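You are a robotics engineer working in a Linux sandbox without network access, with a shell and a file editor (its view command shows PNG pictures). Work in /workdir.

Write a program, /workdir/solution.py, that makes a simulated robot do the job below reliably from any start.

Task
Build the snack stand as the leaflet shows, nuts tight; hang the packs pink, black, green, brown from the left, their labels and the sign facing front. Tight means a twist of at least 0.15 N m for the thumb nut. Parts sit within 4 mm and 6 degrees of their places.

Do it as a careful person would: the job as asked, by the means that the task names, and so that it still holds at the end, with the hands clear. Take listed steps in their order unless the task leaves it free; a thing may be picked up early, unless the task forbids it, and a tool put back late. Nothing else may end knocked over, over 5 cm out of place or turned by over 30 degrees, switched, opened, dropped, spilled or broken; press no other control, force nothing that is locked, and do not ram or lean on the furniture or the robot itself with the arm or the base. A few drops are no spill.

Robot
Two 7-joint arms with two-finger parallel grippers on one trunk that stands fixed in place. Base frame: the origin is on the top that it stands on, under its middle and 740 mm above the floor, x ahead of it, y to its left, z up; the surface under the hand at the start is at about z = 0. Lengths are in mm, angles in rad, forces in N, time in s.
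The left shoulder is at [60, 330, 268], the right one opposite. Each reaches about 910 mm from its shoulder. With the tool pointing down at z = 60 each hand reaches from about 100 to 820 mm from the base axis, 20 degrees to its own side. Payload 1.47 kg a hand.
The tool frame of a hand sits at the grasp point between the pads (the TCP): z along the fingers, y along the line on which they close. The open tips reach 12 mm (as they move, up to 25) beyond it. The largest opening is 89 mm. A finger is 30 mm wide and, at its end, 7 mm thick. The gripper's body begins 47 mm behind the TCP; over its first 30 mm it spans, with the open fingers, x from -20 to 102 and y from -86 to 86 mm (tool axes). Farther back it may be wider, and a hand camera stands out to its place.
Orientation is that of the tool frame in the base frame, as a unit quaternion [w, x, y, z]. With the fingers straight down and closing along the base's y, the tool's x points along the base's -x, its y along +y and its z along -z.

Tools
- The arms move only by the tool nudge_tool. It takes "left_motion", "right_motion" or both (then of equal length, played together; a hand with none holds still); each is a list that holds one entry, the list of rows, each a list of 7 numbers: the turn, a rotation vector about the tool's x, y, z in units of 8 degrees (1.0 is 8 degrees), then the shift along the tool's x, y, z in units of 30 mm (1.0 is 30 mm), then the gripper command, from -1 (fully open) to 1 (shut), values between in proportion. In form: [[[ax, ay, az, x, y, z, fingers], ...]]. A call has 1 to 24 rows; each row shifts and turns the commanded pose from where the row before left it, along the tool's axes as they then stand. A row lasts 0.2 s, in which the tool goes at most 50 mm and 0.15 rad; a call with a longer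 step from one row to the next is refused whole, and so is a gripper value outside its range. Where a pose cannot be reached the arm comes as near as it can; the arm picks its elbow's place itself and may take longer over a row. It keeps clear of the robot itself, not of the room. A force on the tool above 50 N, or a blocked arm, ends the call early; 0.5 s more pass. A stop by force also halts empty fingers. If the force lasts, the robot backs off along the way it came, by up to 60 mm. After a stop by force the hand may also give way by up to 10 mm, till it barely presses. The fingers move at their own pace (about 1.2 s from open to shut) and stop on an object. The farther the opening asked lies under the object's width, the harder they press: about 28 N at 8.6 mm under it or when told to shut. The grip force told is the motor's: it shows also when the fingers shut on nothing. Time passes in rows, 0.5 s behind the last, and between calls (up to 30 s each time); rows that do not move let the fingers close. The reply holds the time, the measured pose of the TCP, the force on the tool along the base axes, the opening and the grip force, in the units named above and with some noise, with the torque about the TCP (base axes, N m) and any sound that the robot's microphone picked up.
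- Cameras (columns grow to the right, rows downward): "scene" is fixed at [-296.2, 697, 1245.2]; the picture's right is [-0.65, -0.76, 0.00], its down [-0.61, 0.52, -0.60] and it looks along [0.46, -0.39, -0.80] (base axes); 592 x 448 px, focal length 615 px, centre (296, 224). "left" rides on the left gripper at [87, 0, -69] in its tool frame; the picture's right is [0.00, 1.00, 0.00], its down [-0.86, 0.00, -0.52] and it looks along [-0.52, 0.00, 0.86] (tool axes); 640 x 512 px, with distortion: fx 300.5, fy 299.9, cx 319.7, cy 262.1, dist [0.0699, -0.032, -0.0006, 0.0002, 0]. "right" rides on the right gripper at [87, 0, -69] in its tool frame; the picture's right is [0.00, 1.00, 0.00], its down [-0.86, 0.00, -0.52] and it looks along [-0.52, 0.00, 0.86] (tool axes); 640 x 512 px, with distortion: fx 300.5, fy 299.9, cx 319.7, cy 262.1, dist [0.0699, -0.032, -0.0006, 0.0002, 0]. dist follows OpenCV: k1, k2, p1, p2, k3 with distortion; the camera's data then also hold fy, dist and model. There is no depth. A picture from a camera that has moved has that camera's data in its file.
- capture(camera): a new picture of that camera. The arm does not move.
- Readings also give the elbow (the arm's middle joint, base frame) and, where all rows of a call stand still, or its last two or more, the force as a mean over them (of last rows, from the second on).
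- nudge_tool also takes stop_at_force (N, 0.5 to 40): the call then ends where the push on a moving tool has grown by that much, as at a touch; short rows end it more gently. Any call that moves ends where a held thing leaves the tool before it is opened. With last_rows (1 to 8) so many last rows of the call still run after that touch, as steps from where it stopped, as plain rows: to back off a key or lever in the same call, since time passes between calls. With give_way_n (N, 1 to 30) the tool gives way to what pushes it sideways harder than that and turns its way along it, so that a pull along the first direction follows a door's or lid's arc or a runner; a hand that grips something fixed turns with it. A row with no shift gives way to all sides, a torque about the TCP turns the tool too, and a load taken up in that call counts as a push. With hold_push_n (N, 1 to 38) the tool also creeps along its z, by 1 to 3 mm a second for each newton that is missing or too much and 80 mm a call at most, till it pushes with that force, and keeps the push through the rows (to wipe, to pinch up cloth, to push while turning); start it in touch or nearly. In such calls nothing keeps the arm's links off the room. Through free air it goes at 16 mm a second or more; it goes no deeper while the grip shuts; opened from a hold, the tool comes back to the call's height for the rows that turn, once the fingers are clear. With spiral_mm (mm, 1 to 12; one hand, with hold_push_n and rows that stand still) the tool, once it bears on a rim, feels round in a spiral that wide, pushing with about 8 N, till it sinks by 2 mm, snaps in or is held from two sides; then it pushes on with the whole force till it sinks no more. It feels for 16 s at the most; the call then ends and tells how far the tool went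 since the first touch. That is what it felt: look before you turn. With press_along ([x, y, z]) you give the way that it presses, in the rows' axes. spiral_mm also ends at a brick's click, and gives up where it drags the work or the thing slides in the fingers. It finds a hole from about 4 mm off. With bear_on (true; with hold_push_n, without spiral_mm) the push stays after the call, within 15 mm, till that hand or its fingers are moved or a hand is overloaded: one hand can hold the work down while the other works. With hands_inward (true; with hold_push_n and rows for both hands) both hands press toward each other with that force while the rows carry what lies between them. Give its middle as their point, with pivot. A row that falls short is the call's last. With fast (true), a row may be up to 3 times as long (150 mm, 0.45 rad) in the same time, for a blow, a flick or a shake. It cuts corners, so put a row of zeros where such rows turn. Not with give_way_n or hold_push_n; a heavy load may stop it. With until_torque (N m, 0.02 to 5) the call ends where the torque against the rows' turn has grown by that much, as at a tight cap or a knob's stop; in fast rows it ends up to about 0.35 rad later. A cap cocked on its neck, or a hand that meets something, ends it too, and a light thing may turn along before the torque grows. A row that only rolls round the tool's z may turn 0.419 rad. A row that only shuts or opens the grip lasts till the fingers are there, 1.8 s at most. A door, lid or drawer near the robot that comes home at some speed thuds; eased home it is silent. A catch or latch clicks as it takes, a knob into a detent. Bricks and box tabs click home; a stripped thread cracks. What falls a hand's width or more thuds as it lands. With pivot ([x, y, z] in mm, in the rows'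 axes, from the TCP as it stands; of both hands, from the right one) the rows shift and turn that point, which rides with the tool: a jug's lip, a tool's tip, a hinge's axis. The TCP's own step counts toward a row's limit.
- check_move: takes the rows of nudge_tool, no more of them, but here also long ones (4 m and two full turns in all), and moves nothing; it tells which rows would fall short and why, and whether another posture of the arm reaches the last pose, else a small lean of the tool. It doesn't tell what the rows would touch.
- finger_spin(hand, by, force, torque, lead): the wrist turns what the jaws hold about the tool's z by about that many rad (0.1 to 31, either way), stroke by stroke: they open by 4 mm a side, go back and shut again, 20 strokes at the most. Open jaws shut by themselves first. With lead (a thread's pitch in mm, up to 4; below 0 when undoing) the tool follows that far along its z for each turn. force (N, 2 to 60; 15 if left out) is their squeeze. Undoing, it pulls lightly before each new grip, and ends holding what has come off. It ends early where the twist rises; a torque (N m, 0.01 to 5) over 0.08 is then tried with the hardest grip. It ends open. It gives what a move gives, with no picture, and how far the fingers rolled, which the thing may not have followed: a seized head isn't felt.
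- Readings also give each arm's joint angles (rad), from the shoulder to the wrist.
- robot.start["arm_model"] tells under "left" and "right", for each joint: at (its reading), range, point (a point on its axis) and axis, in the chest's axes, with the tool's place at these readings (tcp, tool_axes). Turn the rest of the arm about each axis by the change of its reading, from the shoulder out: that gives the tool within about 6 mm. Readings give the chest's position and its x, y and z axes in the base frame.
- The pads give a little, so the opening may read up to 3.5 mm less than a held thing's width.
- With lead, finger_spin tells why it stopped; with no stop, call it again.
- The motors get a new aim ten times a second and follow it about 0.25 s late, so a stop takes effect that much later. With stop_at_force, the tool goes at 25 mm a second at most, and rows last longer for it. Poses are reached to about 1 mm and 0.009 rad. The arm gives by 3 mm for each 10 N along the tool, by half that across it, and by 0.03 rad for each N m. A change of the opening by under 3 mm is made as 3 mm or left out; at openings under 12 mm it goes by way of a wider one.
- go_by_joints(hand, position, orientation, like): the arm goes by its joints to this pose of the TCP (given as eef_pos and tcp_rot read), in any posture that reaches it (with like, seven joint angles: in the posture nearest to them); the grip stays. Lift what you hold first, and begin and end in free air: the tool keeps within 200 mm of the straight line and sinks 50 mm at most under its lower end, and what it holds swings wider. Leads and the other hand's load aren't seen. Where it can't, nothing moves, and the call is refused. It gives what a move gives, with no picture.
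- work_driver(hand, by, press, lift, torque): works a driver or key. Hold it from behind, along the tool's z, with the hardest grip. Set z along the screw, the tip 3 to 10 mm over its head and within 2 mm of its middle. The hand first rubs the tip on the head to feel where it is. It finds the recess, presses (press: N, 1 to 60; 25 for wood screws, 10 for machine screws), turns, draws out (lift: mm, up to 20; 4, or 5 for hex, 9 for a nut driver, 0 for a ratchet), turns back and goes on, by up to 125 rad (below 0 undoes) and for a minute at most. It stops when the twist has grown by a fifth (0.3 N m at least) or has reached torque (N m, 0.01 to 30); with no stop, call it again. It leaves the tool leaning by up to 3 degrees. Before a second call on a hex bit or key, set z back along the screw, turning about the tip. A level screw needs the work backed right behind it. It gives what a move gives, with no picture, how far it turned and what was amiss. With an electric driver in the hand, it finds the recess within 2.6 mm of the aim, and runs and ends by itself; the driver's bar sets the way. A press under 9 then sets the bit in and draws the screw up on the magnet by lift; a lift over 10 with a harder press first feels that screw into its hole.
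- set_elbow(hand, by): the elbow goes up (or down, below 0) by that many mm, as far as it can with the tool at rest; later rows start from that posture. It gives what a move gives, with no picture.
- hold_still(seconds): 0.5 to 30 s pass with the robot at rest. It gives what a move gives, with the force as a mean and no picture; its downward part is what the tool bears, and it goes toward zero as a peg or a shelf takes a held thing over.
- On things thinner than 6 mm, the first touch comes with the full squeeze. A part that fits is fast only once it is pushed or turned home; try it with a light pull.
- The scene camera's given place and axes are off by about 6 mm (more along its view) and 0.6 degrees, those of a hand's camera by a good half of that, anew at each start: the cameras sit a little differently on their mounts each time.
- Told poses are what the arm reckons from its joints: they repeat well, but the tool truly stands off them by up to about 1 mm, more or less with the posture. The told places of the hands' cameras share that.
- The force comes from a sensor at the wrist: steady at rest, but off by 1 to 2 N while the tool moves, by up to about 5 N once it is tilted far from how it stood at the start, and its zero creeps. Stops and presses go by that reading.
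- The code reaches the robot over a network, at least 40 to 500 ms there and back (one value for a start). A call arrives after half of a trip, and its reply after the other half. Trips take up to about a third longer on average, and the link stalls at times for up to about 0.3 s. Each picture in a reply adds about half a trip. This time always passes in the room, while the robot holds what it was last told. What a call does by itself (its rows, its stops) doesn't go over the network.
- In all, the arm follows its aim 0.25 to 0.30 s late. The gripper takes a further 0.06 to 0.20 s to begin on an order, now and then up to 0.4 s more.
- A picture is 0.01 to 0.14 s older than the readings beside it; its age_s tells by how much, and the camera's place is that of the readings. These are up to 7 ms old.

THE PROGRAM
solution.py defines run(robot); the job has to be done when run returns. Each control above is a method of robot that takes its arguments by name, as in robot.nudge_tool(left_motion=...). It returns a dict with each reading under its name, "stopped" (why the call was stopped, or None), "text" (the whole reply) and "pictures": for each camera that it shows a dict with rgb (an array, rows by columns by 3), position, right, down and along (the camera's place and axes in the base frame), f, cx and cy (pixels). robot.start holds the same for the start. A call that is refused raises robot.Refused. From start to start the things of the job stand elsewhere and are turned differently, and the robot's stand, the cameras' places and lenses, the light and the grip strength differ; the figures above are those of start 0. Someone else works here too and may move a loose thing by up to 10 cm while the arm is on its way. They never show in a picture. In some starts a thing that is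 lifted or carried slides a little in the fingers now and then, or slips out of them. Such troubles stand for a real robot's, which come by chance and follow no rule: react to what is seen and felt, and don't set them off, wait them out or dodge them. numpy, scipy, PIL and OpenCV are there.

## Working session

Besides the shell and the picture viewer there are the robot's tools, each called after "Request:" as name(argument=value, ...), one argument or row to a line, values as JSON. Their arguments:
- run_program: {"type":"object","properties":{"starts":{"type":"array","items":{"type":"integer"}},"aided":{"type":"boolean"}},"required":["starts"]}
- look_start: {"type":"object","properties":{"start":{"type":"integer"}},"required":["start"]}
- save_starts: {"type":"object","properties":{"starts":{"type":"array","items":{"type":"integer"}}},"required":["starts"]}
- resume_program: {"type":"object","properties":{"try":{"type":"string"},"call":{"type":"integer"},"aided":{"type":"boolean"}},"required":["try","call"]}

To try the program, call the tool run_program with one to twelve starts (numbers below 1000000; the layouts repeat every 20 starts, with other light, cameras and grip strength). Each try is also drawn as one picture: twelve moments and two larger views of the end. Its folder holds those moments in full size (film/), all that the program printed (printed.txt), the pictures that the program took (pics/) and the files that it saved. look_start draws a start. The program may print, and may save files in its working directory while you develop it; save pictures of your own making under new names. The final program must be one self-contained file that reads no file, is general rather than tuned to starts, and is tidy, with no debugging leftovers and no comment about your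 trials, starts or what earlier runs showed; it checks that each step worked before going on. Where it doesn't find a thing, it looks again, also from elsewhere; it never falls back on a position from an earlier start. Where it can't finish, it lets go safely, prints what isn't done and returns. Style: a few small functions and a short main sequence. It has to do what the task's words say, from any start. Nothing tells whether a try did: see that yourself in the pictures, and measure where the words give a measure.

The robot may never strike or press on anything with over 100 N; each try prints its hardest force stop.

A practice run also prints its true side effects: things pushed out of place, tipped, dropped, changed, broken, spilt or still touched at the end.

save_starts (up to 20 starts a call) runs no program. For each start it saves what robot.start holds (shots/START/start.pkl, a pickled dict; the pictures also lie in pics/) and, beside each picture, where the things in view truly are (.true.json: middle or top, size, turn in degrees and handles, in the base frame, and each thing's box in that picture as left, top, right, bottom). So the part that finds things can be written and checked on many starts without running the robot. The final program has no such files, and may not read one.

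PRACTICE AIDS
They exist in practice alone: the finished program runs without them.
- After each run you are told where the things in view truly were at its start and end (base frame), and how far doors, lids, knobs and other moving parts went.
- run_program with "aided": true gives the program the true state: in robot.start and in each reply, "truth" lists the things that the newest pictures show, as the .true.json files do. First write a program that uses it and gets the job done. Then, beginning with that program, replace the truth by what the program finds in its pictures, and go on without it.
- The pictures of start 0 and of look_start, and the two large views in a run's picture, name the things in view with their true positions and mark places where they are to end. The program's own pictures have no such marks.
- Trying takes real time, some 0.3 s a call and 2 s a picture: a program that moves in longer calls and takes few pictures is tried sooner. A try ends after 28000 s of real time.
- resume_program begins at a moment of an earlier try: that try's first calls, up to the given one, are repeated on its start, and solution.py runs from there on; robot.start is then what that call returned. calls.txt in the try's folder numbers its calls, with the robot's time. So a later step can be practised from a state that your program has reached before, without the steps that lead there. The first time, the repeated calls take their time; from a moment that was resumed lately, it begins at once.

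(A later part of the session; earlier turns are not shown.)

```bash
cd /workdir && cat src/d_arm.py
```

```text
# ---------------------------------------------------------------- moving the arms

class Failed(Exception):
    """A step did not work out."""


class Arm:
    """One arm with its gripper and its camera."""

    def __init__(self, robot, side, reading, room):
        self.robot, self.side, self.reading, self.room = robot, side, reading, room
        self.chain = Chain(reading["arm_model"][side], frame(np.array(reading["chest axes"]).T, reading["chest position"]))
        self.aim, self.asked = self.pose, self.width
        self.mount, self.other, self.narrowest = MOUNT, None, -np.inf

    @property
    def pose(self):
        w, x, y, z = self.reading[self.side + "_tcp_rot"]
        return frame(Rotation.from_quat([x, y, z, w]).as_matrix(), self.reading[self.side + "_eef_pos"])

    @property
    def here(self):
        """The pose as measured in place and as asked in turn: the wrist's small error of turn outlasts straight moves."""
        return frame(self.aim[:3, :3], self.pose[:3, 3])

    @property
    def joints(self):
        return np.array(self.reading[self.side + "_joint angles"])

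    @property
    def width(self):
        return self.reading[self.side + "_grip_width"]

    @property
    def force(self):
        return np.array(self.reading[self.side + "_ft_force"])

    @property
    def torque(self):
        return np.array(self.reading[self.side + "_wrist_torque"])

    def call(self, control, **arguments):
        """Runs a control of the robot and tells why it stopped, if it did."""
        self.reading.update(getattr(self.robot, control)(**arguments))
        return self.reading["stopped"]

    def feel(self):
        """Notices when the hand has lost what it held."""
        if self.width < self.narrowest:
            self.narrowest = -np.inf
            for thing in (thing for thing in self.room if self in thing.grips):
                thing.rest = thing.pose
                del thing.grips[self]
            raise Failed(f"it slipped from the {self.side} hand")

    def capture(self):
        screens = [(thing, thing.pose, thing.solids) for thing in self.room if thing.pose is not None and thing.shape[0][0]]
        screens.append((None, self.other.pose, finger_solids(self.other.width)))
        data = self.robot.capture(camera=self.side)["pictures"][self.side]
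        return Picture(data, self.pose[:3, 3], self.width, self.mount, screens)

    def move(self, pose, step=30.0, **options):
        return move({self: pose}, step, **options)

    def grip(self, opening):
        play({self: [(self.aim, opening)]})

    def balls(self):
        """The hand and what it holds, in the tool frame."""
        return np.vstack([placed(thing.grips[self], thing.balls()) for thing in self.room if self in thing.grips]
                         + [hand_balls(self.width)])

    def gaps(self, joints):
        """The clearance of each posture to the room, the other arm and the arm's own column and shoulder."""
        balls = self.chain.balls(joints, self.balls())
        other = self.other.chain.balls(self.other.joints[None], self.other.balls())[0]
        other = other[(other[:, 3] > 5) | (np.arange(len(other)) % 5 == 0)]
        own, far = (np.array([(*arm.chain.points[0][:2], z, radius) for z in range(0, 271, 30)])
                    for arm, radius in ((self, 77), (self.other, 62)))
        housing = norm(balls[:, 9:, :3] - balls[:, :1, :3]) - balls[:, 9:, 3] - balls[:, :1, 3]
        gaps = np.minimum(clearance(self.room, balls).min(1), housing.min(1))
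        for mine, theirs in ((balls, np.vstack([other, far]) + (0, 0, 0, 15)), (balls[:, 9:], own)):
            apart = cdist(mine[..., :3].reshape(-1, 3), theirs[:, :3]) - theirs[:, 3]
            gaps = np.minimum(gaps, (apart.min(1).reshape(len(joints), -1) - mine[..., 3]).min(1))
        return gaps

    def choices(self, pose, then=(), least_slack=0.04):
        """Postures for the pose, best first, from which the straight moves to the next poses work too."""
        start = joints = self.chain.postures(pose)
        if not len(start):
            return start
        good, slack = self.gaps(start) > 3, self.chain.slack(start)
        for before, after in zip((pose, *then), then):
            for point in between(before, after, stages(before, after, 30.0)):
                joints, reached = self.chain.solve(point, joints)
                slack, good = np.minimum(slack, self.chain.slack(joints)), good & reached
            good &= clearance(self.room, self.chain.balls(joints, np.zeros((0, 4)))).min(1) > 3
        cost = (np.abs(start[:, 2]) + 0.3 * np.abs(start[:, 4]) + 0.25 * np.abs(start - self.joints).sum(1)
                + 8 * np.maximum(0, 0.3 - slack))
        order = np.argsort(cost)
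        return start[order[(good & (slack > least_slack))[order]]]

    def is_clear(self, start, end, margin, upright):
        """Whether the straight way in joint space is free, and keeps the tool's lean where that is asked."""
        way = np.linspace(start, end, int(np.abs(end - start).max() / 0.05) + 3)
        tools = self.chain.forward(way)[0]
        leans = np.degrees(np.arccos(np.clip(-tools[:, 2, 2], -1, 1)))
        if upright and leans.max() > leans[[0, -1]].max() + 20:
            return False
        from_ends = np.minimum(norm(tools[:, :3, 3] - tools[0, :3, 3]), norm(tools[:, :3, 3] - tools[-1, :3, 3]))
        needed = np.minimum(margin, self.gaps(way[[0, -1]]).min() - 1.5 + 0.15 * from_ends)
        return all((self.gaps(way[k::4]) >= needed[k::4]).all() for k in (2, 0, 1, 3) if k < len(way))

    def raised(self, joints):
        """Some free postures like this one with the hand higher."""
        pose, found = self.chain.forward(joints[None])[0][0], []
        for height in range(60, 301, 60):
            (joints,), (reached,) = self.chain.solve(shift(z=height) @ pose, [joints])
            if not reached or self.chain.slack(joints) < 0.02:
                break
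            found += [joints] if self.gaps(joints[None])[0] > 5 else []
        return found

    def route(self, goal, margin, upright):
        """Postures that lead to the goal through free air, or None. Ways are grown from both ends till two of them meet."""
        def clear(start, end):
            return self.is_clear(start, end, margin, upright)

        outward = [[self.joints]] + [[self.joints, up] for up in self.raised(self.joints) if clear(self.joints, up)]
        inward = [[goal]] + [[up, goal] for up in self.raised(goal) if clear(up, goal)]
        for i, j in sorted(np.ndindex(len(outward), len(inward)), key=sum):
            if clear(outward[i][-1], inward[j][0]):
                return outward[i][1:] + inward[j]
        dice = np.random.default_rng(0)
        for spread in np.linspace(0.2, 1, 200):
            first, last = (ways[dice.integers(len(ways))] for ways in (outward, inward))
            via = first[-1] + dice.uniform() * (last[0] - first[-1])
            pose = frame(at=dice.normal(0, 110 * spread, 3)) @ self.chain.forward(via[None])[0][0]
            (via,), (reached,) = self.chain.solve(pose, [via + dice.normal(0, 0.4 * spread, 7)])
            if reached and self.chain.slack(via) > 0.1 and self.gaps(via[None])[0] > margin:
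                there, onward = clear(first[-1], via), clear(via, last[0])
                if there and onward:
                    return first[1:] + [via] + last
                outward += [first + [via]] * there
                inward += [[via] + last] * onward
        return None

    def swing(self, goal, pose=None):
        """Goes to a posture by the joints, in legs short enough for the robot to accept them."""
        start = self.joints
        tools, span = self.chain.forward(np.linspace(start, goal, 9))[0], np.abs(goal - start).max()
        bulge = tools[:, :3, 3] - np.linspace(tools[0, :3, 3], tools[-1, :3, 3], 9)
        if pose is None and span < 0.03:
            return
        if norm(bulge).max() < 130 and tools[:, 2, 3].min() > tools[[0, -1], 2, 3].min() - 30:
            end = tools[-1] if pose is None else pose
            x, y, z, w = map(float, Rotation.from_matrix(end[:3, :3]).as_quat())
            try:
                stopped = self.call("go_by_joints", hand=self.side, position=end[:3, 3].tolist(),
                                    orientation=[w, x, y, z], like=goal.tolist())
            except self.robot.Refused:
                if span < 0.25:
                    raise
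            else:
                self.aim = self.pose if stopped else end
                if stopped:
                    raise Failed(stopped)
                return self.feel()
        self.swing((start + goal) / 2)
        self.swing(goal, pose)

    def travel(self, pose, then=(), upright=False):
        """Goes to the pose through free air, in a posture that suits the moves after it. Tells whether it could."""
        for goal in self.choices(pose, then)[:5]:
            legs = self.route(goal, 15.0, upright)
            if legs:
                try:
                    for leg in legs[:-1]:
                        self.swing(leg)
                    self.swing(goal, pose)
                    return True
                except self.robot.Refused:
                    continue
        return False


def nearest_on(way, pose):
    """The pose on a way of straight pieces that is nearest to this one."""
    found = []
    for start, end in zip(way, way[1:]):
        piece, got = (np.r_[other[:3, 3] - start[:3, 3], untwist(inv(start) @ other)[3:]] for other in (end, pose))
        piece *= np.clip(piece @ got / max(piece @ piece, 1e-6), 0 if found else -20, 1)
        found.append((norm(got - piece), frame(at=piece[:3]) @ start @ twist(np.r_[0, 0, 0, piece[3:]])))
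    return min(found, key=lambda entry: entry[0])[1]


def play(motions, **options):
    """Plays each arm's (pose, opening) steps as rows, together. Tells why they stopped, where the options ask for a stop."""
    leader = next(iter(motions))
    for first in range(0, len(motions[leader]), 24):
        ways, rows = {}, {}
        for arm, steps in motions.items():
            poses, openings = zip(*steps[first:first + 24])
            ways[arm], arm.asked = (arm.aim, *poses), openings[-1]
            changes = np.array([untwist(inv(before) @ after) for before, after in zip(ways[arm], poses)])
            rows[arm.side + "_motion"] = [np.c_[changes[:, 3:] / 8, changes[:, :3] / 30, 1 - np.array(openings) / 44.5].tolist()]
        stopped = leader.call("nudge_tool", **rows, **options)
        for arm, way in ways.items():
            arm.aim = nearest_on(way, arm.pose) if stopped else way[-1]
            off = untwist(inv(arm.aim) @ arm.pose)
            if norm(off[:3]) > 2.5 + 0.5 * norm(arm.force) or norm(off[3:]) > 1.5 + 3 * norm(arm.torque):
                note("re-based", off)
                arm.aim = arm.pose
        for arm in ways:
            arm.feel()
        if stopped and not options:
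            raise Failed(stopped)
        if stopped:
            return stopped
    return None


def move(goals, step=30.0, **options):
    """Moves hands straight to their goals, together."""
    count = max(stages(arm.aim, goal, step) for arm, goal in goals.items())
    return play({arm: [(pose, arm.asked) for pose in between(arm.aim, goal, count)] for arm, goal in goals.items()}, **options)


def viewing(target, distance, yaw, lean=0.0, above=15.0):
    """The tool pose whose camera sees the target clear of the fingers, along a ray that leans so far from the plumb."""
    pose = pointing((0, 0, 0), yaw, 31.1 - above - lean)
    ray = flat((0, 0, 0), yaw)[:3, :3] @ (np.sin(np.radians(lean)), 0, -np.cos(np.radians(lean)))
    return frame(pose[:3, :3], np.asarray(target) - distance * ray - apply(pose, MOUNT[:3, 3]))
```

```bash
cd /workdir && cat src/e_fit.py src/f_parts.py src/g_find.py
```

```text
# ---------------------------------------------------------------- finding things in pictures

PAINTS = {  # the tint that falls at its outline; its ranges of red / green, blue / green and brightness (the table: 1)
    "red": ((2, -4, 2), (2.3, 30), (0.5, 2.2), (0.15, 1.2)),
    "pink": ((2.5, -5, 2.5), (1.9, 3.3), (1.05, 1.6), (0.35, 1.1)),
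    "green": ((-2, 4, -3), (0.2, 0.7), (0.1, 0.6), (0.25, 1.0)),
    "brown": ((0, -1.5, -2.5), (1.35, 1.85), (0.45, 0.75), (0.25, 0.56)),
    "black": ((-1.5, -1.5, -1.5), (0.85, 1.3), (0.72, 1.2), (0.0, 0.33)),
    "dark": ((-1.5, -1.5, -1.5), (0.85, 1.25), (0.75, 1.2), (0.0, 0.6)),
    "teak": ((4, -1, -3), (1.33, 1.7), (0.52, 0.82), (0.5, 1.2)),
    "pine": ((3, 0, -3), (1.12, 1.32), (0.55, 0.85), (0.6, 1.8)),
    "orange": ((3, -1, -4), (1.45, 2.0), (0.1, 0.52), (0.45, 1.4)),
    "white": ((0, 0, 3), (0.9, 1.1), (0.88, 1.1), (1.28, 3.0)),
    "light": ((1, 1, 1),),
    "any": (None,),
}


def mask_of(picture, paint):
    """Two layers: the pixels of that paint, and those that the fingers and the fitted parts leave free."""
    if paint not in picture.masks:
        smooth = cv2.GaussianBlur(picture.even, (0, 0), 0.8) + 0.01
        values = (smooth[..., 0] / smooth[..., 1], smooth[..., 2] / smooth[..., 1], smooth.mean(2))
        mask = np.all([(low < value) & (value < high) for value, (low, high) in zip(values, PAINTS[paint][1:])], 0)
        free = cv2.copyMakeBorder(np.ones(np.subtract(mask.shape, 2), np.uint8), 1, 1, 1, 1, cv2.BORDER_CONSTANT)
        covers = [apply(picture.tool, solid.corners) for solid in finger_solids(picture.opening)[1:]]
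        covers += [apply(pose, solid.corners) for thing, pose, solids in picture.screens if thing and thing.fitted
                   for solid in solids if apply(inv(picture.pose) @ pose, solid.corners)[:, 2].min() > 50]
        for corners in covers:
            hull = cv2.convexHull(picture.pixels(corners).round().astype(np.int32))
            cv2.fillConvexPoly(free, hull, 0)
            cv2.polylines(free, [hull], True, 0, 5)
        picture.masks[paint] = np.dstack([mask * free, free]).astype(np.float32)
    return picture.masks[paint]


TABLE = np.dstack(np.meshgrid(np.arange(60.0, 680, 2), np.arange(-700.0, 700, 2), indexing="ij"))


def blobs(pictures, paint, heights, lengths, share=0.52):
    """Poses on the table, y along the length, where that share of the pictures has a patch of the paint at such a height.

    Small things may touch each other, so their overlong patches give several poses."""
    plan, small = np.zeros(TABLE.shape[:2], np.uint8), lengths[0] < 40
    for height in heights:
        points = np.dstack([TABLE, np.full(TABLE.shape[:2], height)])
        votes = sum((sample(mask_of(picture, paint), picture.pixels(points)) for picture in pictures), 0 * TABLE)
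        plan |= votes[..., 0] > np.maximum(share * votes[..., 1], 0.8)
    plan, found = cv2.morphologyEx(plan, cv2.MORPH_CLOSE, np.ones((3, 3) if small else (9, 9))), []
    for contour in cv2.findContours(plan, cv2.RETR_EXTERNAL, cv2.CHAIN_APPROX_NONE)[0]:
        (x, y), size, angle = cv2.minAreaRect(TABLE[contour[:, 0, 1], contour[:, 0, 0]].astype(np.float32))
        if lengths[0] < max(size) < lengths[1] * (2.5 if small else 1):
            middle, more = flat((x, y, 0), (angle + 90 * (size[0] > size[1]) + 90) % 180 - 90), int(max(size) / lengths[1])
            found += [middle @ shift(y=k * (max(size) / 2 - 12) / max(more, 1)) for k in range(-more, more + 1)]
    return found


def visible_outline(thing, pose, picture, spacing):
    """For each paint of the thing, the points of its outline (own frame) that show, and their normals in the picture."""
    eye = apply(inv(pose), picture.pose[:3, 3])
    spacing *= max(min(norm(solid.corners - eye).min() for solid in thing.solids), 80) / picture.focal[0]
    for paint, solids in (entry for entry in thing.shape if entry[0]):
        points, outward = (np.vstack(column) for column in zip(*(solid.outline(eye, spacing) for solid in solids)))
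        beside, far = points + outward * norm(points - eye)[:, None] / picture.focal[0], norm(points - eye)
        world, pixels = apply(pose, beside), picture.pixels(apply(pose, points))
        rays = unit(world - picture.pose[:3, 3])
        shows = (rays @ picture.pose[:3, 2] > 0.58) & (np.abs(pixels - (320, 256)) < (312, 248)).all(1)
        for solid in thing.solids:
            shows &= solid.entry(eye, beside) > (1e6 if solid in solids else 1 - 2.5 / far)
        for owner, place, screens in picture.screens if shows.any() else ():
            back = inv(place)
            start = apply(back, picture.pose[:3, 3])
            for solid in () if owner and owner.name == thing.name else screens:
                way = place[:3, :3] @ (solid.middle - start)
                if (rays @ way).max() ** 2 > way @ way - solid.radius ** 2:
                    shows &= solid.entry(start, apply(back, world)) > 1 - 2 / far
        if shows.any():
            yield paint, points[shows], unit(picture.pixels(world[shows]) - pixels[shows])


def fit(thing, prior, pictures, slack, about=np.eye(4), reaches=(6, 4, 2.5, 2), spacing=3.0):
    """The pose near the prior whose outline matches the pictures, and the share of the outline that is then found.

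    slack tells how far the prior may be off (mm, degrees), along and about the axes of a frame on the thing."""
    def changed(six):
        return prior @ about @ twist(six) @ inv(about)

    change, score = np.zeros(7), 0.0
    firmness = np.diag(1 / np.r_[slack, 0.3] ** 2)
    for reach in reaches:
        pose, slopes, gaps, weights = changed(change), [], [], []
        nearby = [changed(change + 0.05 * step) for step in np.eye(7)[:6]]
        for picture in pictures:
            for paint, points, normals in visible_outline(thing, pose, picture, spacing):
                pixels = picture.pixels(apply(pose, points))
                offsets, steps = find_edges(picture.even, pixels, normals, reach, PAINTS[paint][0])
                moved = picture.pixels([apply(other, points) for other in nearby])
                slopes.append(np.c_[((moved - pixels) * normals).sum(2).T / 0.05, np.ones(len(points))])
                gaps.append(offsets + slopes[-1][:, :6] @ change[:6])
                weights.append(np.clip((steps - 0.15) / 0.6, 0, 1))
        if sum(map(len, gaps)) < 8:
            return prior, 0.0
        slopes, gaps, weights = np.vstack(slopes), np.concatenate(gaps), np.concatenate(weights)
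        for scale in np.array([1, 0.6, 0.4, 0.3, 0.3]) * reach:
            trust = weights / (1 + ((gaps - slopes @ change) / scale) ** 2) ** 2
            change = np.linalg.solve((slopes.T * trust) @ slopes + firmness, slopes.T @ (trust * gaps))
        score = (weights * np.exp(-0.5 * (gaps - slopes @ change) ** 2)).sum() / (len(gaps) + 8)
    return changed(change), score


def best_fit(thing, guesses, pictures, slack, about=np.eye(4)):
    """The best of the fits that begin at the guesses."""
    rough = sorted((fit(thing, guess, pictures, slack, about, (10, 6, 3), 6.0) for guess in guesses), key=lambda found: -found[1])
    return max([fit(thing, pose, pictures, slack, about) for pose, _ in rough[:4]] + [(np.eye(4), 0.0)],
               key=lambda found: found[1])


# ---------------------------------------------------------------- the parts (x to the back, y to the left, z up)

SOCKETS = [shift(22.5, y, 36) for y in (190, -190)]
HOLES = [shift(0, y, 0) for y in (190, -190)]
NOTCHES = [shift(0, y, 2.7) for y in (129, 43, -43, -129)]
SLOT = shift(20.55, 0, 8)
POST_STANDS = [shift(0, y, 4) for y in (32, -32)]

SOCKET = [("any", [disc(0, 0, 0, 13)]), ("dark", [disc(0, 0, 0.1, 8.1)])]
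BASE = [("teak", [box(-55, 55, -215, 215, 0, 22)]), ("dark", mirrored(disc(22.5, 190, 36, 8.1)))]
BOARD = [("pine", [box(-246, 21, -65, 65, 0, 4), box(-21, 21, -65, 65, 4, 30), box(-67, -61, -60, 60, 4, 30),
                   box(-142, -136, -60, 60, 4, 30)])]
STUD = joined(rod((0, 0, 172), (0, 0, 190.5), 3), disc(0, 0, 193, 2.1))
POST = [("any", [rod((0, 0, 0), (0, 0, 172), 8), STUD]), ("any", [disc(0, 0, 172.1, 8)])]
RAIL_BLOCKS = [box(-2.9, 2.9, -34, 34, 0, 28)] + mirrored(
    box(-2.9, 2.9, 52, 120, 0, 28), box(-2.9, 2.9, 138, 170, 0, 28), box(-13.8, 13.8, 170, 205.8, 0, 8),
    box(15.4, 25.7, 148, 166, 0, 30), box(2.9, 15.4, 148, 166, 0, 8))
RAIL = [("white", [box(-2.9, 2.9, -170, 170, 0, 22), *RAIL_BLOCKS]), ("light", [lid(block) for block in RAIL_BLOCKS]),
        ("dark", mirrored(disc(0, 190, 8.1, 3.4)))]
SIGN = [("orange", [box(-2, 2, -161, 161, 0, 90)])]
NUT = [("dark", [rod((0, 0, 0), (0, 0, 12), 12.8)]), ("black", [disc(0, 0, 12.1, 3)])]
CHEEK = joined(box(3.7, 7.3, -8.3, 8.3, 3, 19.3), box(5.6, 7.3, -8.3, 8.3, 0, 19.3))
PRONG = [rod((-7.3, 0, 7.9), (-41, 0, 7.9), 1.4, 10), rod((-41, 0, 7.9), (-50, 0, 14.2), 1.4, 10)]
HOOK = [("red", [box(-7.3, 7.3, -8.3, 8.3, 19.3, 30.6)] + mirrored(CHEEK, flip=(-1, 1, 1))), ("any", PRONG)]
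LEAFLET = [("white", [box(0, 3, -210, 210, 0, 297)])]
WALLS = [(None, [box(-200, 900, -900, 900, -100, 0), box(680, 900, -900, 900, 0, 1200), box(430, 900, -900, 900, 730, 1200),
                 box(-65, 60, -55, 55, 0, 130), box(-60, 40, -35, 35, 0, 800), box(-80, 160, -70, 70, 760, 1100)])]


def pack_shape(paint):
    """A pack, from the middle of the hole in its header."""
    return [(paint, [box(-1.5, 1.5, -37.7, 37.7, -21, 11.5)]), ("any", [rod((-0.1, 0, 0), (0.1, 0, 0), 6.7)]),
            (None, [joined(box(-1, 1, -37, 37, -133, -23), box(-17, 17, -30, 30, -125, -60))])]


# ---------------------------------------------------------------- finding the parts

LEVEL = (15, 15, 0.03, 0.01, 0.01, 5)
AROUND = (-90, 90, 0, 180, -135, 135, -45, 45)
BOTH_WAYS = (np.eye(4), turn(Z, 180))
HOOK_LIES = [turn(Z, yaw) @ shift(z=height) @ lie @ shift(z=-15.3) for yaw in range(0, 360, 30) for lie, height in (
    (np.eye(4), 15.3), (turn(X, 90), 8.3), (turn(X, -90), 8.3), (turn(Y, 90), 7.3), (turn(X, 180), 15.3))]
OVERVIEWS = {"left": (((320, 170), 20), ((330, 280), 130), ((330, 290), -90)),
             "right": (((330, -60), 0), ((330, -280), -90), ((350, -220), 180))}


class Part(Thing):
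    """A thing to look for: at which heights and how long its paint shows, and the ways in which it may lie there."""

    def __init__(self, name, shape, heights=(), lengths=(0, 0), ways=(), slack=LEVEL, grasps=()):
        super().__init__(name, shape)
        self.heights, self.lengths, self.ways, self.slack = heights, lengths, ways, slack
        self.grasps, self.origin, self.goal, self.misses, self.score = grasps, None, None, [], 0.0
        corners = np.vstack([solid.corners for solid in shape[0][1]])
        self.core = (corners.min(0) + corners.max(0)) / 2

    @property
    def middle(self):
        return apply(self.pose, self.core)

    def spots(self, pictures, share=0.52):
        return blobs(pictures, self.shape[0][0], self.heights, self.lengths, share)

    def spot(self, pictures):
        """Takes its pose from the pictures, if they show it, and tells whether they do."""
        for share in (0.52, 0.3):
            guesses = [spot @ way for spot in self.spots(pictures, share) for way in self.ways]
            pose, score = best_fit(self, guesses, pictures, self.slack)
            note(self.name, "spot", len(guesses), pose, score)
            if score > 0.55:
                self.rest = pose
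                return True
        return False

    def check(self, pictures, slack, about=np.eye(4)):
        """Refines its pose from the pictures, which have to show it where it was."""
        pose, score = fit(self, self.rest, pictures, slack, about, (10, 6, 4, 2.5, 2))
        note(self.name, "check", pose, score, untwist(inv(self.rest) @ pose))
        if score < 0.42:
            raise Failed(f"the {self.name} is not where it was")
        self.rest = pose


def look(arm, target, distance=230.0, lean=25.0, yaws=AROUND, count=2):
    """Pictures of the target from different sides; from farther off and lower down where the arm can't get so near."""
    taken = {}
    for (farther, lower_down), yaw in itertools.product(((0, 0), (60, 15)), yaws):
        if len(taken) < count and all(abs(wrap(yaw - other)) > 80 for other in taken) \
                and arm.travel(viewing(target, distance + farther, yaw, lean + lower_down)):
            taken[yaw] = arm.capture()
    return list(taken.values())


def park(*arms):
    """Takes arms out of the way. One that is hemmed in waits for the other."""
    def parked(arm):
        side = np.sign(arm.chain.points[0][1])
        pose = pointing((160, 330 * side, 600), -120 * side)
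        return norm((arm.aim - pose)[:3, 3]) < 10 or arm.travel(pose)

    for arm in arms:
        if not (parked(arm) or arm.other.asked > 0 and parked(arm.other) and parked(arm)):
            raise Failed(f"the {arm.side} arm finds no free way back")


def overview(arm, turned=0.0):
    """Pictures of the arm's half of the table. The first ones also tell how the camera sits on the hand."""
    arm.grip(89)
    pictures = [picture for (x, y), yaw in OVERVIEWS[arm.side] for picture in look(
        arm, (x, y, 0), 470, 0, yaw + turned + np.array([0, 30, -30, 60, -60]), 1)]
    if arm.mount is MOUNT and len(pictures) > 1:
        arm.grip(14)
        arm.mount = calibrate([pictures[-1], arm.capture()], pictures)
        arm.grip(89)
    park(arm)
    return pictures
```

```bash
cd /workdir && cat src/h_hands.py src/i_job.py
```

```text
# ---------------------------------------------------------------- taking, carrying and letting go

IN_HAND = (1.5, 0.4, 1.5, 1.0, 3, 1.0)
SPARE = 10.0


def grasp_at(point, width, yaw=0.0, pitch=0.0):
    """The tool pose that has the middle of its fingertips at the point, when the jaws are that far apart."""
    return pointing(point, yaw, pitch) @ shift(z=-tip_reach(width))


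def pinches(height, face, width, yaws, pitches, spared=()):
    """Ways to pinch a part about a height on its z, by a face (half width, half height): cost, width and the tool's pose."""
    patch = np.array(list(itertools.product(np.linspace(-face[0], face[0], 9), [0], np.linspace(-face[1], face[1], 9))))
    found = []
    for pitch, aside, depth in itertools.product(pitches, range(-12, 13, 3), np.arange(-4.5, 10, 1.5)):
        pad = pointing((0, 0, 0), 0, pitch) @ shift(aside, 0, depth)
        x, _, z = apply(inv(pad), patch).T
        share = np.mean((np.abs(x) < 14) & (z < 0))
        if share > 0.25 and all(abs(x) > 19 or z > 3 for x, _, z in (apply(inv(pad), (0, 0, up - height)) for up in spared)):
            found += [(1 / share + abs(aside) / 10, width, flat(height * Z, yaw) @ pad @ shift(z=-tip_reach(width))) for yaw in yaws]
    return found


def leaning(tools):
    """For each tool pose, a cost for its lean; infinite where that is too much."""
    lean = np.degrees(np.arccos(np.clip(-tools[:, 2, 2], -1, 1)))
    return np.where((lean < 57) & (np.abs(tools[:, 2, 1]) < 0.55), lean / 12, np.inf)


def crowding(room, part, tools, widths):
    """For each tool pose at a part, a cost for its lean and the open hand's lack of room; infinite where it won't do."""
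    others, costs = [thing for thing in room if thing is not part and thing.name != "clutter"], leaning(tools)
    hands = {width: hand_balls(width + SPARE) for width in set(widths)}
    balls = np.array([placed(tool, hands[width]) for tool, width in zip(tools, widths)])
    for height in (-0.5, 5, 12, 25, 45, 70):
        left = np.isfinite(costs)
        if left.any():
            gaps = clearance(others, balls[left] + (0, 0, height, 0)).min(1)
            costs[left] += np.where(gaps > 0.9, 0.1 * np.maximum(0, 5 - gaps) ** 2 * (height > 0), np.inf)
    return costs


def approach(pose):
    """The poses by which a hand comes to a grasp: high over it, just short of it, and there."""
    return shift(z=max(45, 98 - pose[2, 3])) @ pose, shift(z=25) @ pose, pose


def plan_grasp(arm, part, goals, skew=0.0, lead=np.eye(4)):
    """A good grasp with which the arm can bring the part to one of the goals: the grasp, its width and that goal.

    With skew the hand comes turned by so many degrees, and the jaws set the part square.
    The lead is a pose beside the goal, in its frame, that has to be in reach too."""
    def reaches(tool):
        key = tuple(np.round(tool[:3] / (0.1, 0.1, 0.1, 60)).flat)
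        if key not in hopeless and not len(arm.choices(approach(tool)[0], approach(tool)[1:], 0.06)):
            hopeless.add(key)
        return key not in hopeless

    costs, widths, grasps = map(np.array, zip(*part.grasps))
    tools, hopeless = part.rest @ grasps @ turn(Z, skew), set()
    costs += sum(6 * (norm(((tools - missed) / (1, 1, 1, 30)).reshape(-1, 16)) < 1) for missed in part.misses)
    order = np.argsort(costs + leaning(tools))[:np.isfinite(leaning(tools)).sum()]
    for batch in (order[first:first + 300] for first in range(0, len(order), 300)):
        totals = costs[batch] + crowding(arm.room, part, tools[batch], widths[batch])
        for k in filter(lambda k: reaches(tools[k]), batch[np.argsort(totals)[:np.isfinite(totals).sum()]]):
            ends = crowding(arm.room, part, np.array(goals) @ grasps[k], [widths[k]] * len(goals))
            for j in np.argsort(ends, kind="stable")[:np.isfinite(ends).sum()]:
                if reaches(goals[j] @ grasps[k]) and reaches(goals[j] @ lead @ grasps[k]):
                    return grasps[k], widths[k], goals[j]
    return None


def take(part, grasps, width, opening, slack, later=()):
    """Grips the part with each of these hands at its grasp (in the part's frame), after a last look from above."""
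    part.rest, seen = part.pose, {}
    for arm, grasp in grasps.items():
        arm.grip(opening)
        high, *rest = approach(part.rest @ grasp)
        if not arm.travel(high, rest + [part.rest @ change @ grasp for change in later]):
            part.misses.append(rest[-1])
            raise Failed(f"the {arm.side} hand can't reach the {part.name}")
    for arm, grasp in grasps.items():
        part.check([arm.capture()], slack, frame(part.rest[:3, :3].T, part.core))
        seen[arm] = approach(part.rest @ grasp)
    if not any(move({arm: poses[k] for arm, poses in seen.items()}, step, stop_at_force=6) for k, step in ((1, 5), (2, 3))):
        play({arm: [(arm.aim, 0)] for arm in grasps})
        if all(-2 < arm.width - width < 2 for arm in grasps):
            part.origin = part.origin if part.grips else part.rest
            for arm, grasp in grasps.items():
                part.grips[arm], arm.narrowest = inv(grasp), width - 2
            return
        play({arm: [(arm.aim, opening)] for arm in grasps})
    part.misses += [poses[2] for poses in seen.values()]
    move({arm: poses[0] for arm, poses in seen.items()}, 12)
    raise Failed(f"the {part.name} was missed")


def carry(part, goal, step=20.0, **options):
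    """Moves the hands that hold the part so that it goes straight to the goal."""
    start = part.pose
    count = max(stages(arm.aim, goal @ inv(start) @ arm.aim, step, step / 5) for arm in part.grips)
    return play({arm: [(pose @ inv(start) @ arm.aim, arm.asked) for pose in between(start, goal, count)]
                 for arm in part.grips}, **options)


def bring(part, goals, *then):
    """Takes a part in one hand through free air to the first of the goals that works; the moves after it are in its frame."""
    (arm, grip), = part.grips.items()
    if not any(arm.travel(goal @ inv(grip), [goal @ change @ inv(grip) for change in then], upright=True) for goal in goals):
        raise Failed(f"there is no free way for the {part.name}")


def actual(part, arm=None):
    """Where a held part is, by the measured place of (one of) its hands."""
    arm = arm or next(iter(part.grips))
    return arm.here @ part.grips[arm]


def regard(arm, part, pictures=None):
    """Measures how the part sits in the hand, also where it has slid. Gives the pictures."""
    pictures, about, held = pictures or [arm.capture()], inv(part.grips[arm]), actual(part, arm)
    pose, score = fit(part, held, pictures, IN_HAND, about, (5, 3, 2, 2))
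    note(part.name, "in hand", pose, score, untwist(inv(held @ about) @ pose @ about))
    if score < 0.7:
        slid = [held @ about @ twist((x, 0, z, 0, angle, 0)) @ inv(about)
                for x in (-5, 0, 5) for z in (-4, 0, 4, 8, 12) for angle in (-12, 0, 12)]
        other, better = best_fit(part, slid, pictures, 2 * np.array(IN_HAND), about)
        note(part.name, "slid?", other, better, untwist(inv(held @ about) @ other @ about))
        pose = other if better > score + 0.15 else pose
    part.grips[arm] = inv(arm.here) @ pose
    return pictures


def lower(part, goal, force):
    """Lowers a held part to the goal, or till it bears with that force. Tells how far over the goal it then is."""
    end = shift(z=-0.55 * force) @ goal
    carry(part, end, np.clip(norm((end - part.pose)[:3, 3]) / 23, 1, 5), stop_at_force=force)
    return actual(part)[2, 3] - goal[2, 3]


def enter(part, goals, depth):
    """Tries one goal after the other, each that deep in an opening, till the part goes in. Gives the one that worked."""
    for goal in goals:
        carry(part, shift(z=max(depth + 2, (part.pose - goal)[2, 3])) @ goal)
        left = lower(part, goal, 3.5)
        note("enter", left)
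        if left < depth / 2:
            return goal
        carry(part, shift(z=3) @ part.pose)
    raise Failed(f"the {part.name} doesn't go in")


def press_home(part, seat, force):
    left = lower(part, seat, force)
    note("home", left)
    if abs(left) > 2.8:
        raise Failed(f"the {part.name} doesn't go home")


def dither(goal, x, y, count=13):
    """Poses to try in turn: the goal, then others by steps of x and y along its axes."""
    steps = itertools.product(range(-4, 5) if x else [0], range(-4, 5) if y else [0])
    return [goal @ shift(i * x, j * y) for i, j in sorted(steps, key=norm)[:count]]


def let_go(part, opening, away=60.0):
    """Opens the hands that hold the part and raises them."""
    hands, part.rest, part.grips = list(part.grips), actual(part), {}
    for arm in hands:
        arm.narrowest = -np.inf
    play({arm: [(arm.aim, opening)] for arm in hands})
    move({arm: shift(z=away) @ arm.aim for arm in hands}, 12)


def verify(part, seat, pictures, slack, limits=(3, 3, 3, 6, 6, 6)):
    """Checks that the pictures show the part at its seat, and counts it as fitted."""
    part.rest, part.fitted = seat, False
    part.check(pictures, slack)
    if (np.abs(untwist(inv(seat) @ part.rest)) > limits).any():
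        raise Failed(f"the {part.name} doesn't sit as it should")
    part.fitted = True


# ---------------------------------------------------------------- the job

STANDING = (2.5, 1.5, 0.3, 0.05, 0.5, 0.4)
POST_GRASPS = [(abs(wrap(yaw)) / 200, 16.0, grasp_at((0, 0, 143), 16, yaw, pitch) @ shift(z=-back)) for yaw in range(0, 360, 30)
               for pitch, back in ((0, 0), (-15, 0), (15, 0), (-30, 0), (-45, 0), (-45, 5))]
NUT_GRASPS = pinches(6, (3.5, 5.5), 25.6, range(0, 360, 20), range(-36, 37, 12))
HOOK_GRASPS = (pinches(24, (7, 6.5), 16.6, (0, 180), range(-135, 136, 15))
               + pinches(23, (8, 7.5), 14.6, (90, -90), range(-135, 136, 15), [7.9]))
PACK_WAYS = [flat(136.5 * Z, yaw) for yaw in range(-45, 46, 15)]
PACK_GRASPS = [(0.5 + side / 2, 3.0, shift(0, 25 * side, -7) @ turn(X, -lean * side) @ grasp_at((0, 0, 0), 3, yaw))
               for side in (1, -1) for lean in range(0, 57, 8) for yaw in (90, -90)]


class Job:
    """The two arms and all that stands around them."""

    def __init__(self, robot):
        self.base = Part("base", BASE, [20], (380, 470), BOTH_WAYS)
        self.board = Part("parts board", BOARD, [4], (240, 320), [way @ turn(Z, 90) @ shift(112) for way in BOTH_WAYS])
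        self.rail = Part("rail", RAIL, [30], (360, 470), [way @ shift(z=14) for way in BOTH_WAYS])
        self.sign = Part("sign", SIGN, [85], (250, 440), [shift(z=5)], (15, 15, 0.1, 0.01, 3, 5))
        self.leaflet = Part("leaflet", LEAFLET, [10], (400, 650), [shift(x, y, 6) @ turn(Y, 30) for x in (-95, -70)
                                                                   for y in (-60, -40, -20, 0)], (20, 20, 1, 1, 2, 3))
        self.posts = [Part("post", POST, grasps=POST_GRASPS) for _ in SOCKETS]
        self.nuts = [Part("thumb nut", NUT, [12], (16, 40), dither(shift(z=2), 7, 7, 9), (6, 6, 3, 8, 8, 1), NUT_GRASPS) for _ in HOLES]
        self.hooks = [Part("hook", HOOK, [10, 20, 30], (8, 38), [shift(z=2 + 3 * (lie[2, 2] > 0.5)) @ lie for lie in HOOK_LIES], (8, 8, 8, 15, 15, 15), HOOK_GRASPS) for _ in NOTCHES]
        self.packs = [Part(paint + " pack", pack_shape(paint), [143], (55, 100), PACK_WAYS, (8, 8, 1, 1, 1, 8), PACK_GRASPS)
                      for paint in ("pink", "black", "green", "brown")]
        self.side_wall = Thing("side wall", [(None, [box(-500, 900, -400, 0, 0, 1200)])], shift(y=-520))
        self.clutter = Thing("clutter", [(None, [box(130, 680, -700, 700, -300, 0)])], shift(z=215))
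        self.walls = Thing("walls", WALLS, np.eye(4))
        self.room = [self.walls, self.side_wall, self.clutter, self.base, self.board, self.rail, self.sign,
                     self.leaflet, *self.posts, *self.nuts, *self.hooks, *self.packs]
        self.parts = [*self.posts, self.rail, *self.nuts, *self.hooks, *self.packs, self.sign]
        self.letdowns, self.surveys, self.troubles, reading = [], 0, (Failed, robot.Refused), dict(robot.start)
        self.left, self.right = self.arms = [Arm(robot, side, reading, self.room) for side in ("left", "right")]
        self.left.other, self.right.other = self.right, self.left


def lettering(sign, pictures):
    """How strongly print shows on the sign's front, in the picture that has the best view of it."""
    row, found = apply(sign.rest, [[(-2, y, z) for z in range(52, 75, 3)] for y in range(-90, 91)]), []
    for picture in pictures:
        pixels = picture.pixels(row)
        if apply(inv(sign.rest), picture.pose[:3, 3])[0] < -50 and sample(mask_of(picture, "orange"), pixels)[..., 1].all():
            bright = sample(picture.even, pixels).mean((1, 2))
            found.append(np.std(bright[5:] - bright[:-5]) / bright.mean())
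    return max(found, default=np.inf)


def search(parts, views):
    """Takes one set of pictures after the other till each of the parts has a place. Gives the last set."""
    for pictures in views:
        parts = [part for part in parts if not part.fitted and not part.spot(pictures) and part.rest is None]
        if not parts:
            return pictures
    raise Failed(f"the {parts[0].name} is not to be seen")


def table_views(job):
    for _ in range(4):
        job.surveys += 1
        yield overview(job.left, 25 * job.surveys - 25) + overview(job.right, 25 * job.surveys - 25)


def tray_views(job, pictures):
    """Close pictures of the packs, wherever the wide ones show their paints."""
    for turned in (0, 20, -20, 45):
        spots = [spot[:3, 3] for pack in job.packs if not pack.fitted for spot in pack.spots(pictures)
                 if spot[1, 3] < job.base.rest[1, 3] - 230]
        if spots:
            middle = np.mean(spots, 0) + 130 * Z
            job.side_wall.rest = shift(y=min(job.side_wall.rest[1, 3], middle[1] - 200))
            yield look(job.right, middle, 280 + turned, 40, turned + np.array([180, 0, 150, 30, -150, -30]))
        pictures = overview(job.right, turned + 15)
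        yield pictures


def survey(job):
    """Finds the parts on the table. What is already built goes with the base."""
    before, job.clutter.rest = job.base.rest, shift(z=215)
    pictures = search((job.base, job.board, job.rail, job.sign, job.leaflet), table_views(job))
    if before is None and lettering(job.sign, pictures) < 0.06:
        job.sign.rest, job.sign.ways = job.sign.rest @ turn(Z, 180), [way @ turn(Z, 180) for way in job.sign.ways]
    if before is not None and norm((job.base.rest - before)[:3, 3]) > 5:
        for part in (part for part in job.parts if part.fitted):
            part.rest = job.base.rest @ inv(before) @ part.rest
    for post, stand in zip(job.posts, POST_STANDS):
        post.rest = post.rest if post.fitted else job.board.rest @ stand
    round_up(job, pictures)
    if not job.packs[-1].fitted:
        search(job.packs, tray_views(job, pictures[-3:]))
        park(job.right)
    job.clutter.rest = shift(z=58)


# ---------------------------------------------------------------- posts, rail and sign

def set_post(job, post, place):
    arm, socket = job.left, Part("socket", SOCKET)
    socket.rest = job.base.rest @ place
    if not post.grips:
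        post.check(look(arm, apply(post.rest, (0, 0, 170)), 200, 25, (-90, 0, 90)), (2, 2, 0.5, 1, 1, 0.1))
        goals = [flat(socket.rest[:3, 3] + 15 * Z, yaw) for yaw in sorted(range(-180, 180, 30), key=abs)]
        if not (plan := plan_grasp(arm, post, goals)):
            raise Failed("there is no room to grasp the post")
        grasp, width, post.goal = plan
        take(post, {arm: grasp}, width, 32, (1, 1, 0.3, 0.5, 0.5, 0.1))
        carry(post, shift(z=70) @ post.pose, 8)
    bring(post, [shift(z=30) @ post.goal @ turn(Z, yaw) for yaw in (0, -30, 30)], shift(z=-75))
    carry(post, shift(z=-30) @ post.pose, 5, stop_at_force=5)
    socket.check(regard(arm, post), (3, 3, 0.1, 0.1, 0.1, 0.1))
    goal = enter(post, dither(flat(socket.rest[:3, 3] - 7 * Z, yaw_of(post.pose)), 0.8, 0.8), 7)
    press_home(post, shift(z=-23) @ goal, 8)
    let_go(post, 30)
    verify(post, flat(socket.rest[:3, 3] - 30 * Z), [arm.capture()], (1, 1, 1, 0.5, 0.5, 0.1), (4, 4, 3, 3, 3, 9))


def lift_long(job, part, seat, height, width):
    """Takes the rail or the sign in both hands, the right way round, and holds it just behind and over its seat."""
    sides = np.sign(seat[1, 1]) * np.array([1, -1])
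    grasps = {arm: grasp_at((0, 95 * side, height), width, -90 * side) for arm, side in zip(job.arms, sides)}
    aside, slack = seat @ shift(32, 0, 34), (3, 3, 0.3, 0.03, 2, 1)
    if not part.grips:
        raised = shift(z=215 - part.rest[2, 3]) @ part.rest
        if part.rest[1, 1] * seat[1, 1] > 0:
            take(part, grasps, width, 14, slack, [inv(part.rest) @ pose for pose in (raised, aside)])
        else:
            take(part, {job.left: grasps[job.left]}, width, 14, slack, [inv(part.rest) @ raised])
        carry(part, shift(z=32) @ part.pose, 4)
        carry(part, shift(z=215 - part.pose[2, 3]) @ part.pose)
    if len(part.grips) == 1:
        free = next(arm for arm in job.arms if arm not in part.grips)
        park(free)
        meeting = shift(30, 0, 30) @ aside
        bring(part, [meeting], inv(meeting) @ seat)
        regard(free.other, part)
        carry(part, meeting)
        take(part, {free: grasps[free]}, width, 14, slack, [inv(meeting) @ seat])
    carry(part, shift(z=max(0, (aside - part.pose)[2, 3])) @ part.pose)
    carry(part, aside)


def bridge(job, part, seat, half, depth, marks, step):
    """Lowers a long part by that depth into a seat at each of its ends, the left one first.

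    For each hand, a mark is a part that shows where the seat is, the seat's point on it and how far that part may be off."""
    def spanning(left, right, at, side):
        along = unit(left - right) * facing
        back = unit(np.cross(along, Z))
        return frame(np.c_[back, along, np.cross(back, along)], at - side * facing * half * along)

    def near(point, x, y):
        return [pose[:3, 3] for pose in dither(frame(seat[:3, :3], point), x, y, 21)]

    facing, rims = np.sign(seat[1, 1]), []
    for arm, side, (mark, point, slack) in zip(job.arms, (1, -1), marks):
        mark.check(regard(arm, part), slack)
        rims.append(apply(mark.rest, point))
    for k, (arm, side) in enumerate(zip(job.arms, (1, -1))):
        end = (0, side * facing * half, 0)
        rims[k] = np.r_[(rims[k] + apply(actual(part), end) - apply(actual(part, arm), end))[:2], seat[2, 3] + depth]
    (left, right), inward = rims, 0 if step[1] else 3
    note("rims", left, right, norm(left - right))
    goal = enter(part, [spanning(left, right + 9 * Z, end - 7 * Z, 1) @ shift(y=-inward * facing) for end in near(left, *step)], 7)
    left = apply(goal, (0, facing * half, -9))
    goal = enter(part, [spanning(left, end - 7 * Z, end - 7 * Z, -1) for end in near(right, step[0], 1.0)], 7)
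    seat = flat(np.r_[goal[:2, 3], seat[2, 3]], yaw_of(goal))
    carry(part, shift(z=depth - 16) @ seat, 2, stop_at_force=8)
    press_home(part, seat, 8)
    let_go(part, 20)
    verify(part, seat, [arm.capture() for arm in job.arms], (2, 2, 2, 0.5, 2, 0.5), (4, 4, 3, 1, 6, 2))


def set_rail(job, rail):
    seat = job.base.rest @ shift(22.5, 0, 178)
    lift_long(job, rail, seat, 16.5, 5.8)
    posts = sorted(job.posts, key=lambda post: -post.rest[1, 3])
    bridge(job, rail, seat, 190, 21, [(post, (0, 0, 193), (1.5, 1.5, 0.2, 0.7, 0.7, 0.1)) for post in posts], (1.2, 1.2))


def set_sign(job, sign):
    seat = job.rail.rest @ SLOT
    if not sign.grips:
        park(*job.arms)
    lift_long(job, sign, seat, 72, 4)
    ends = [apply(SLOT, (0, 161 * side * np.sign(seat[1, 1]), 22)) for side in (1, -1)]
    bridge(job, sign, seat, 161, 22, [(job.rail, end, STANDING) for end in ends], (0.6, 0))
```

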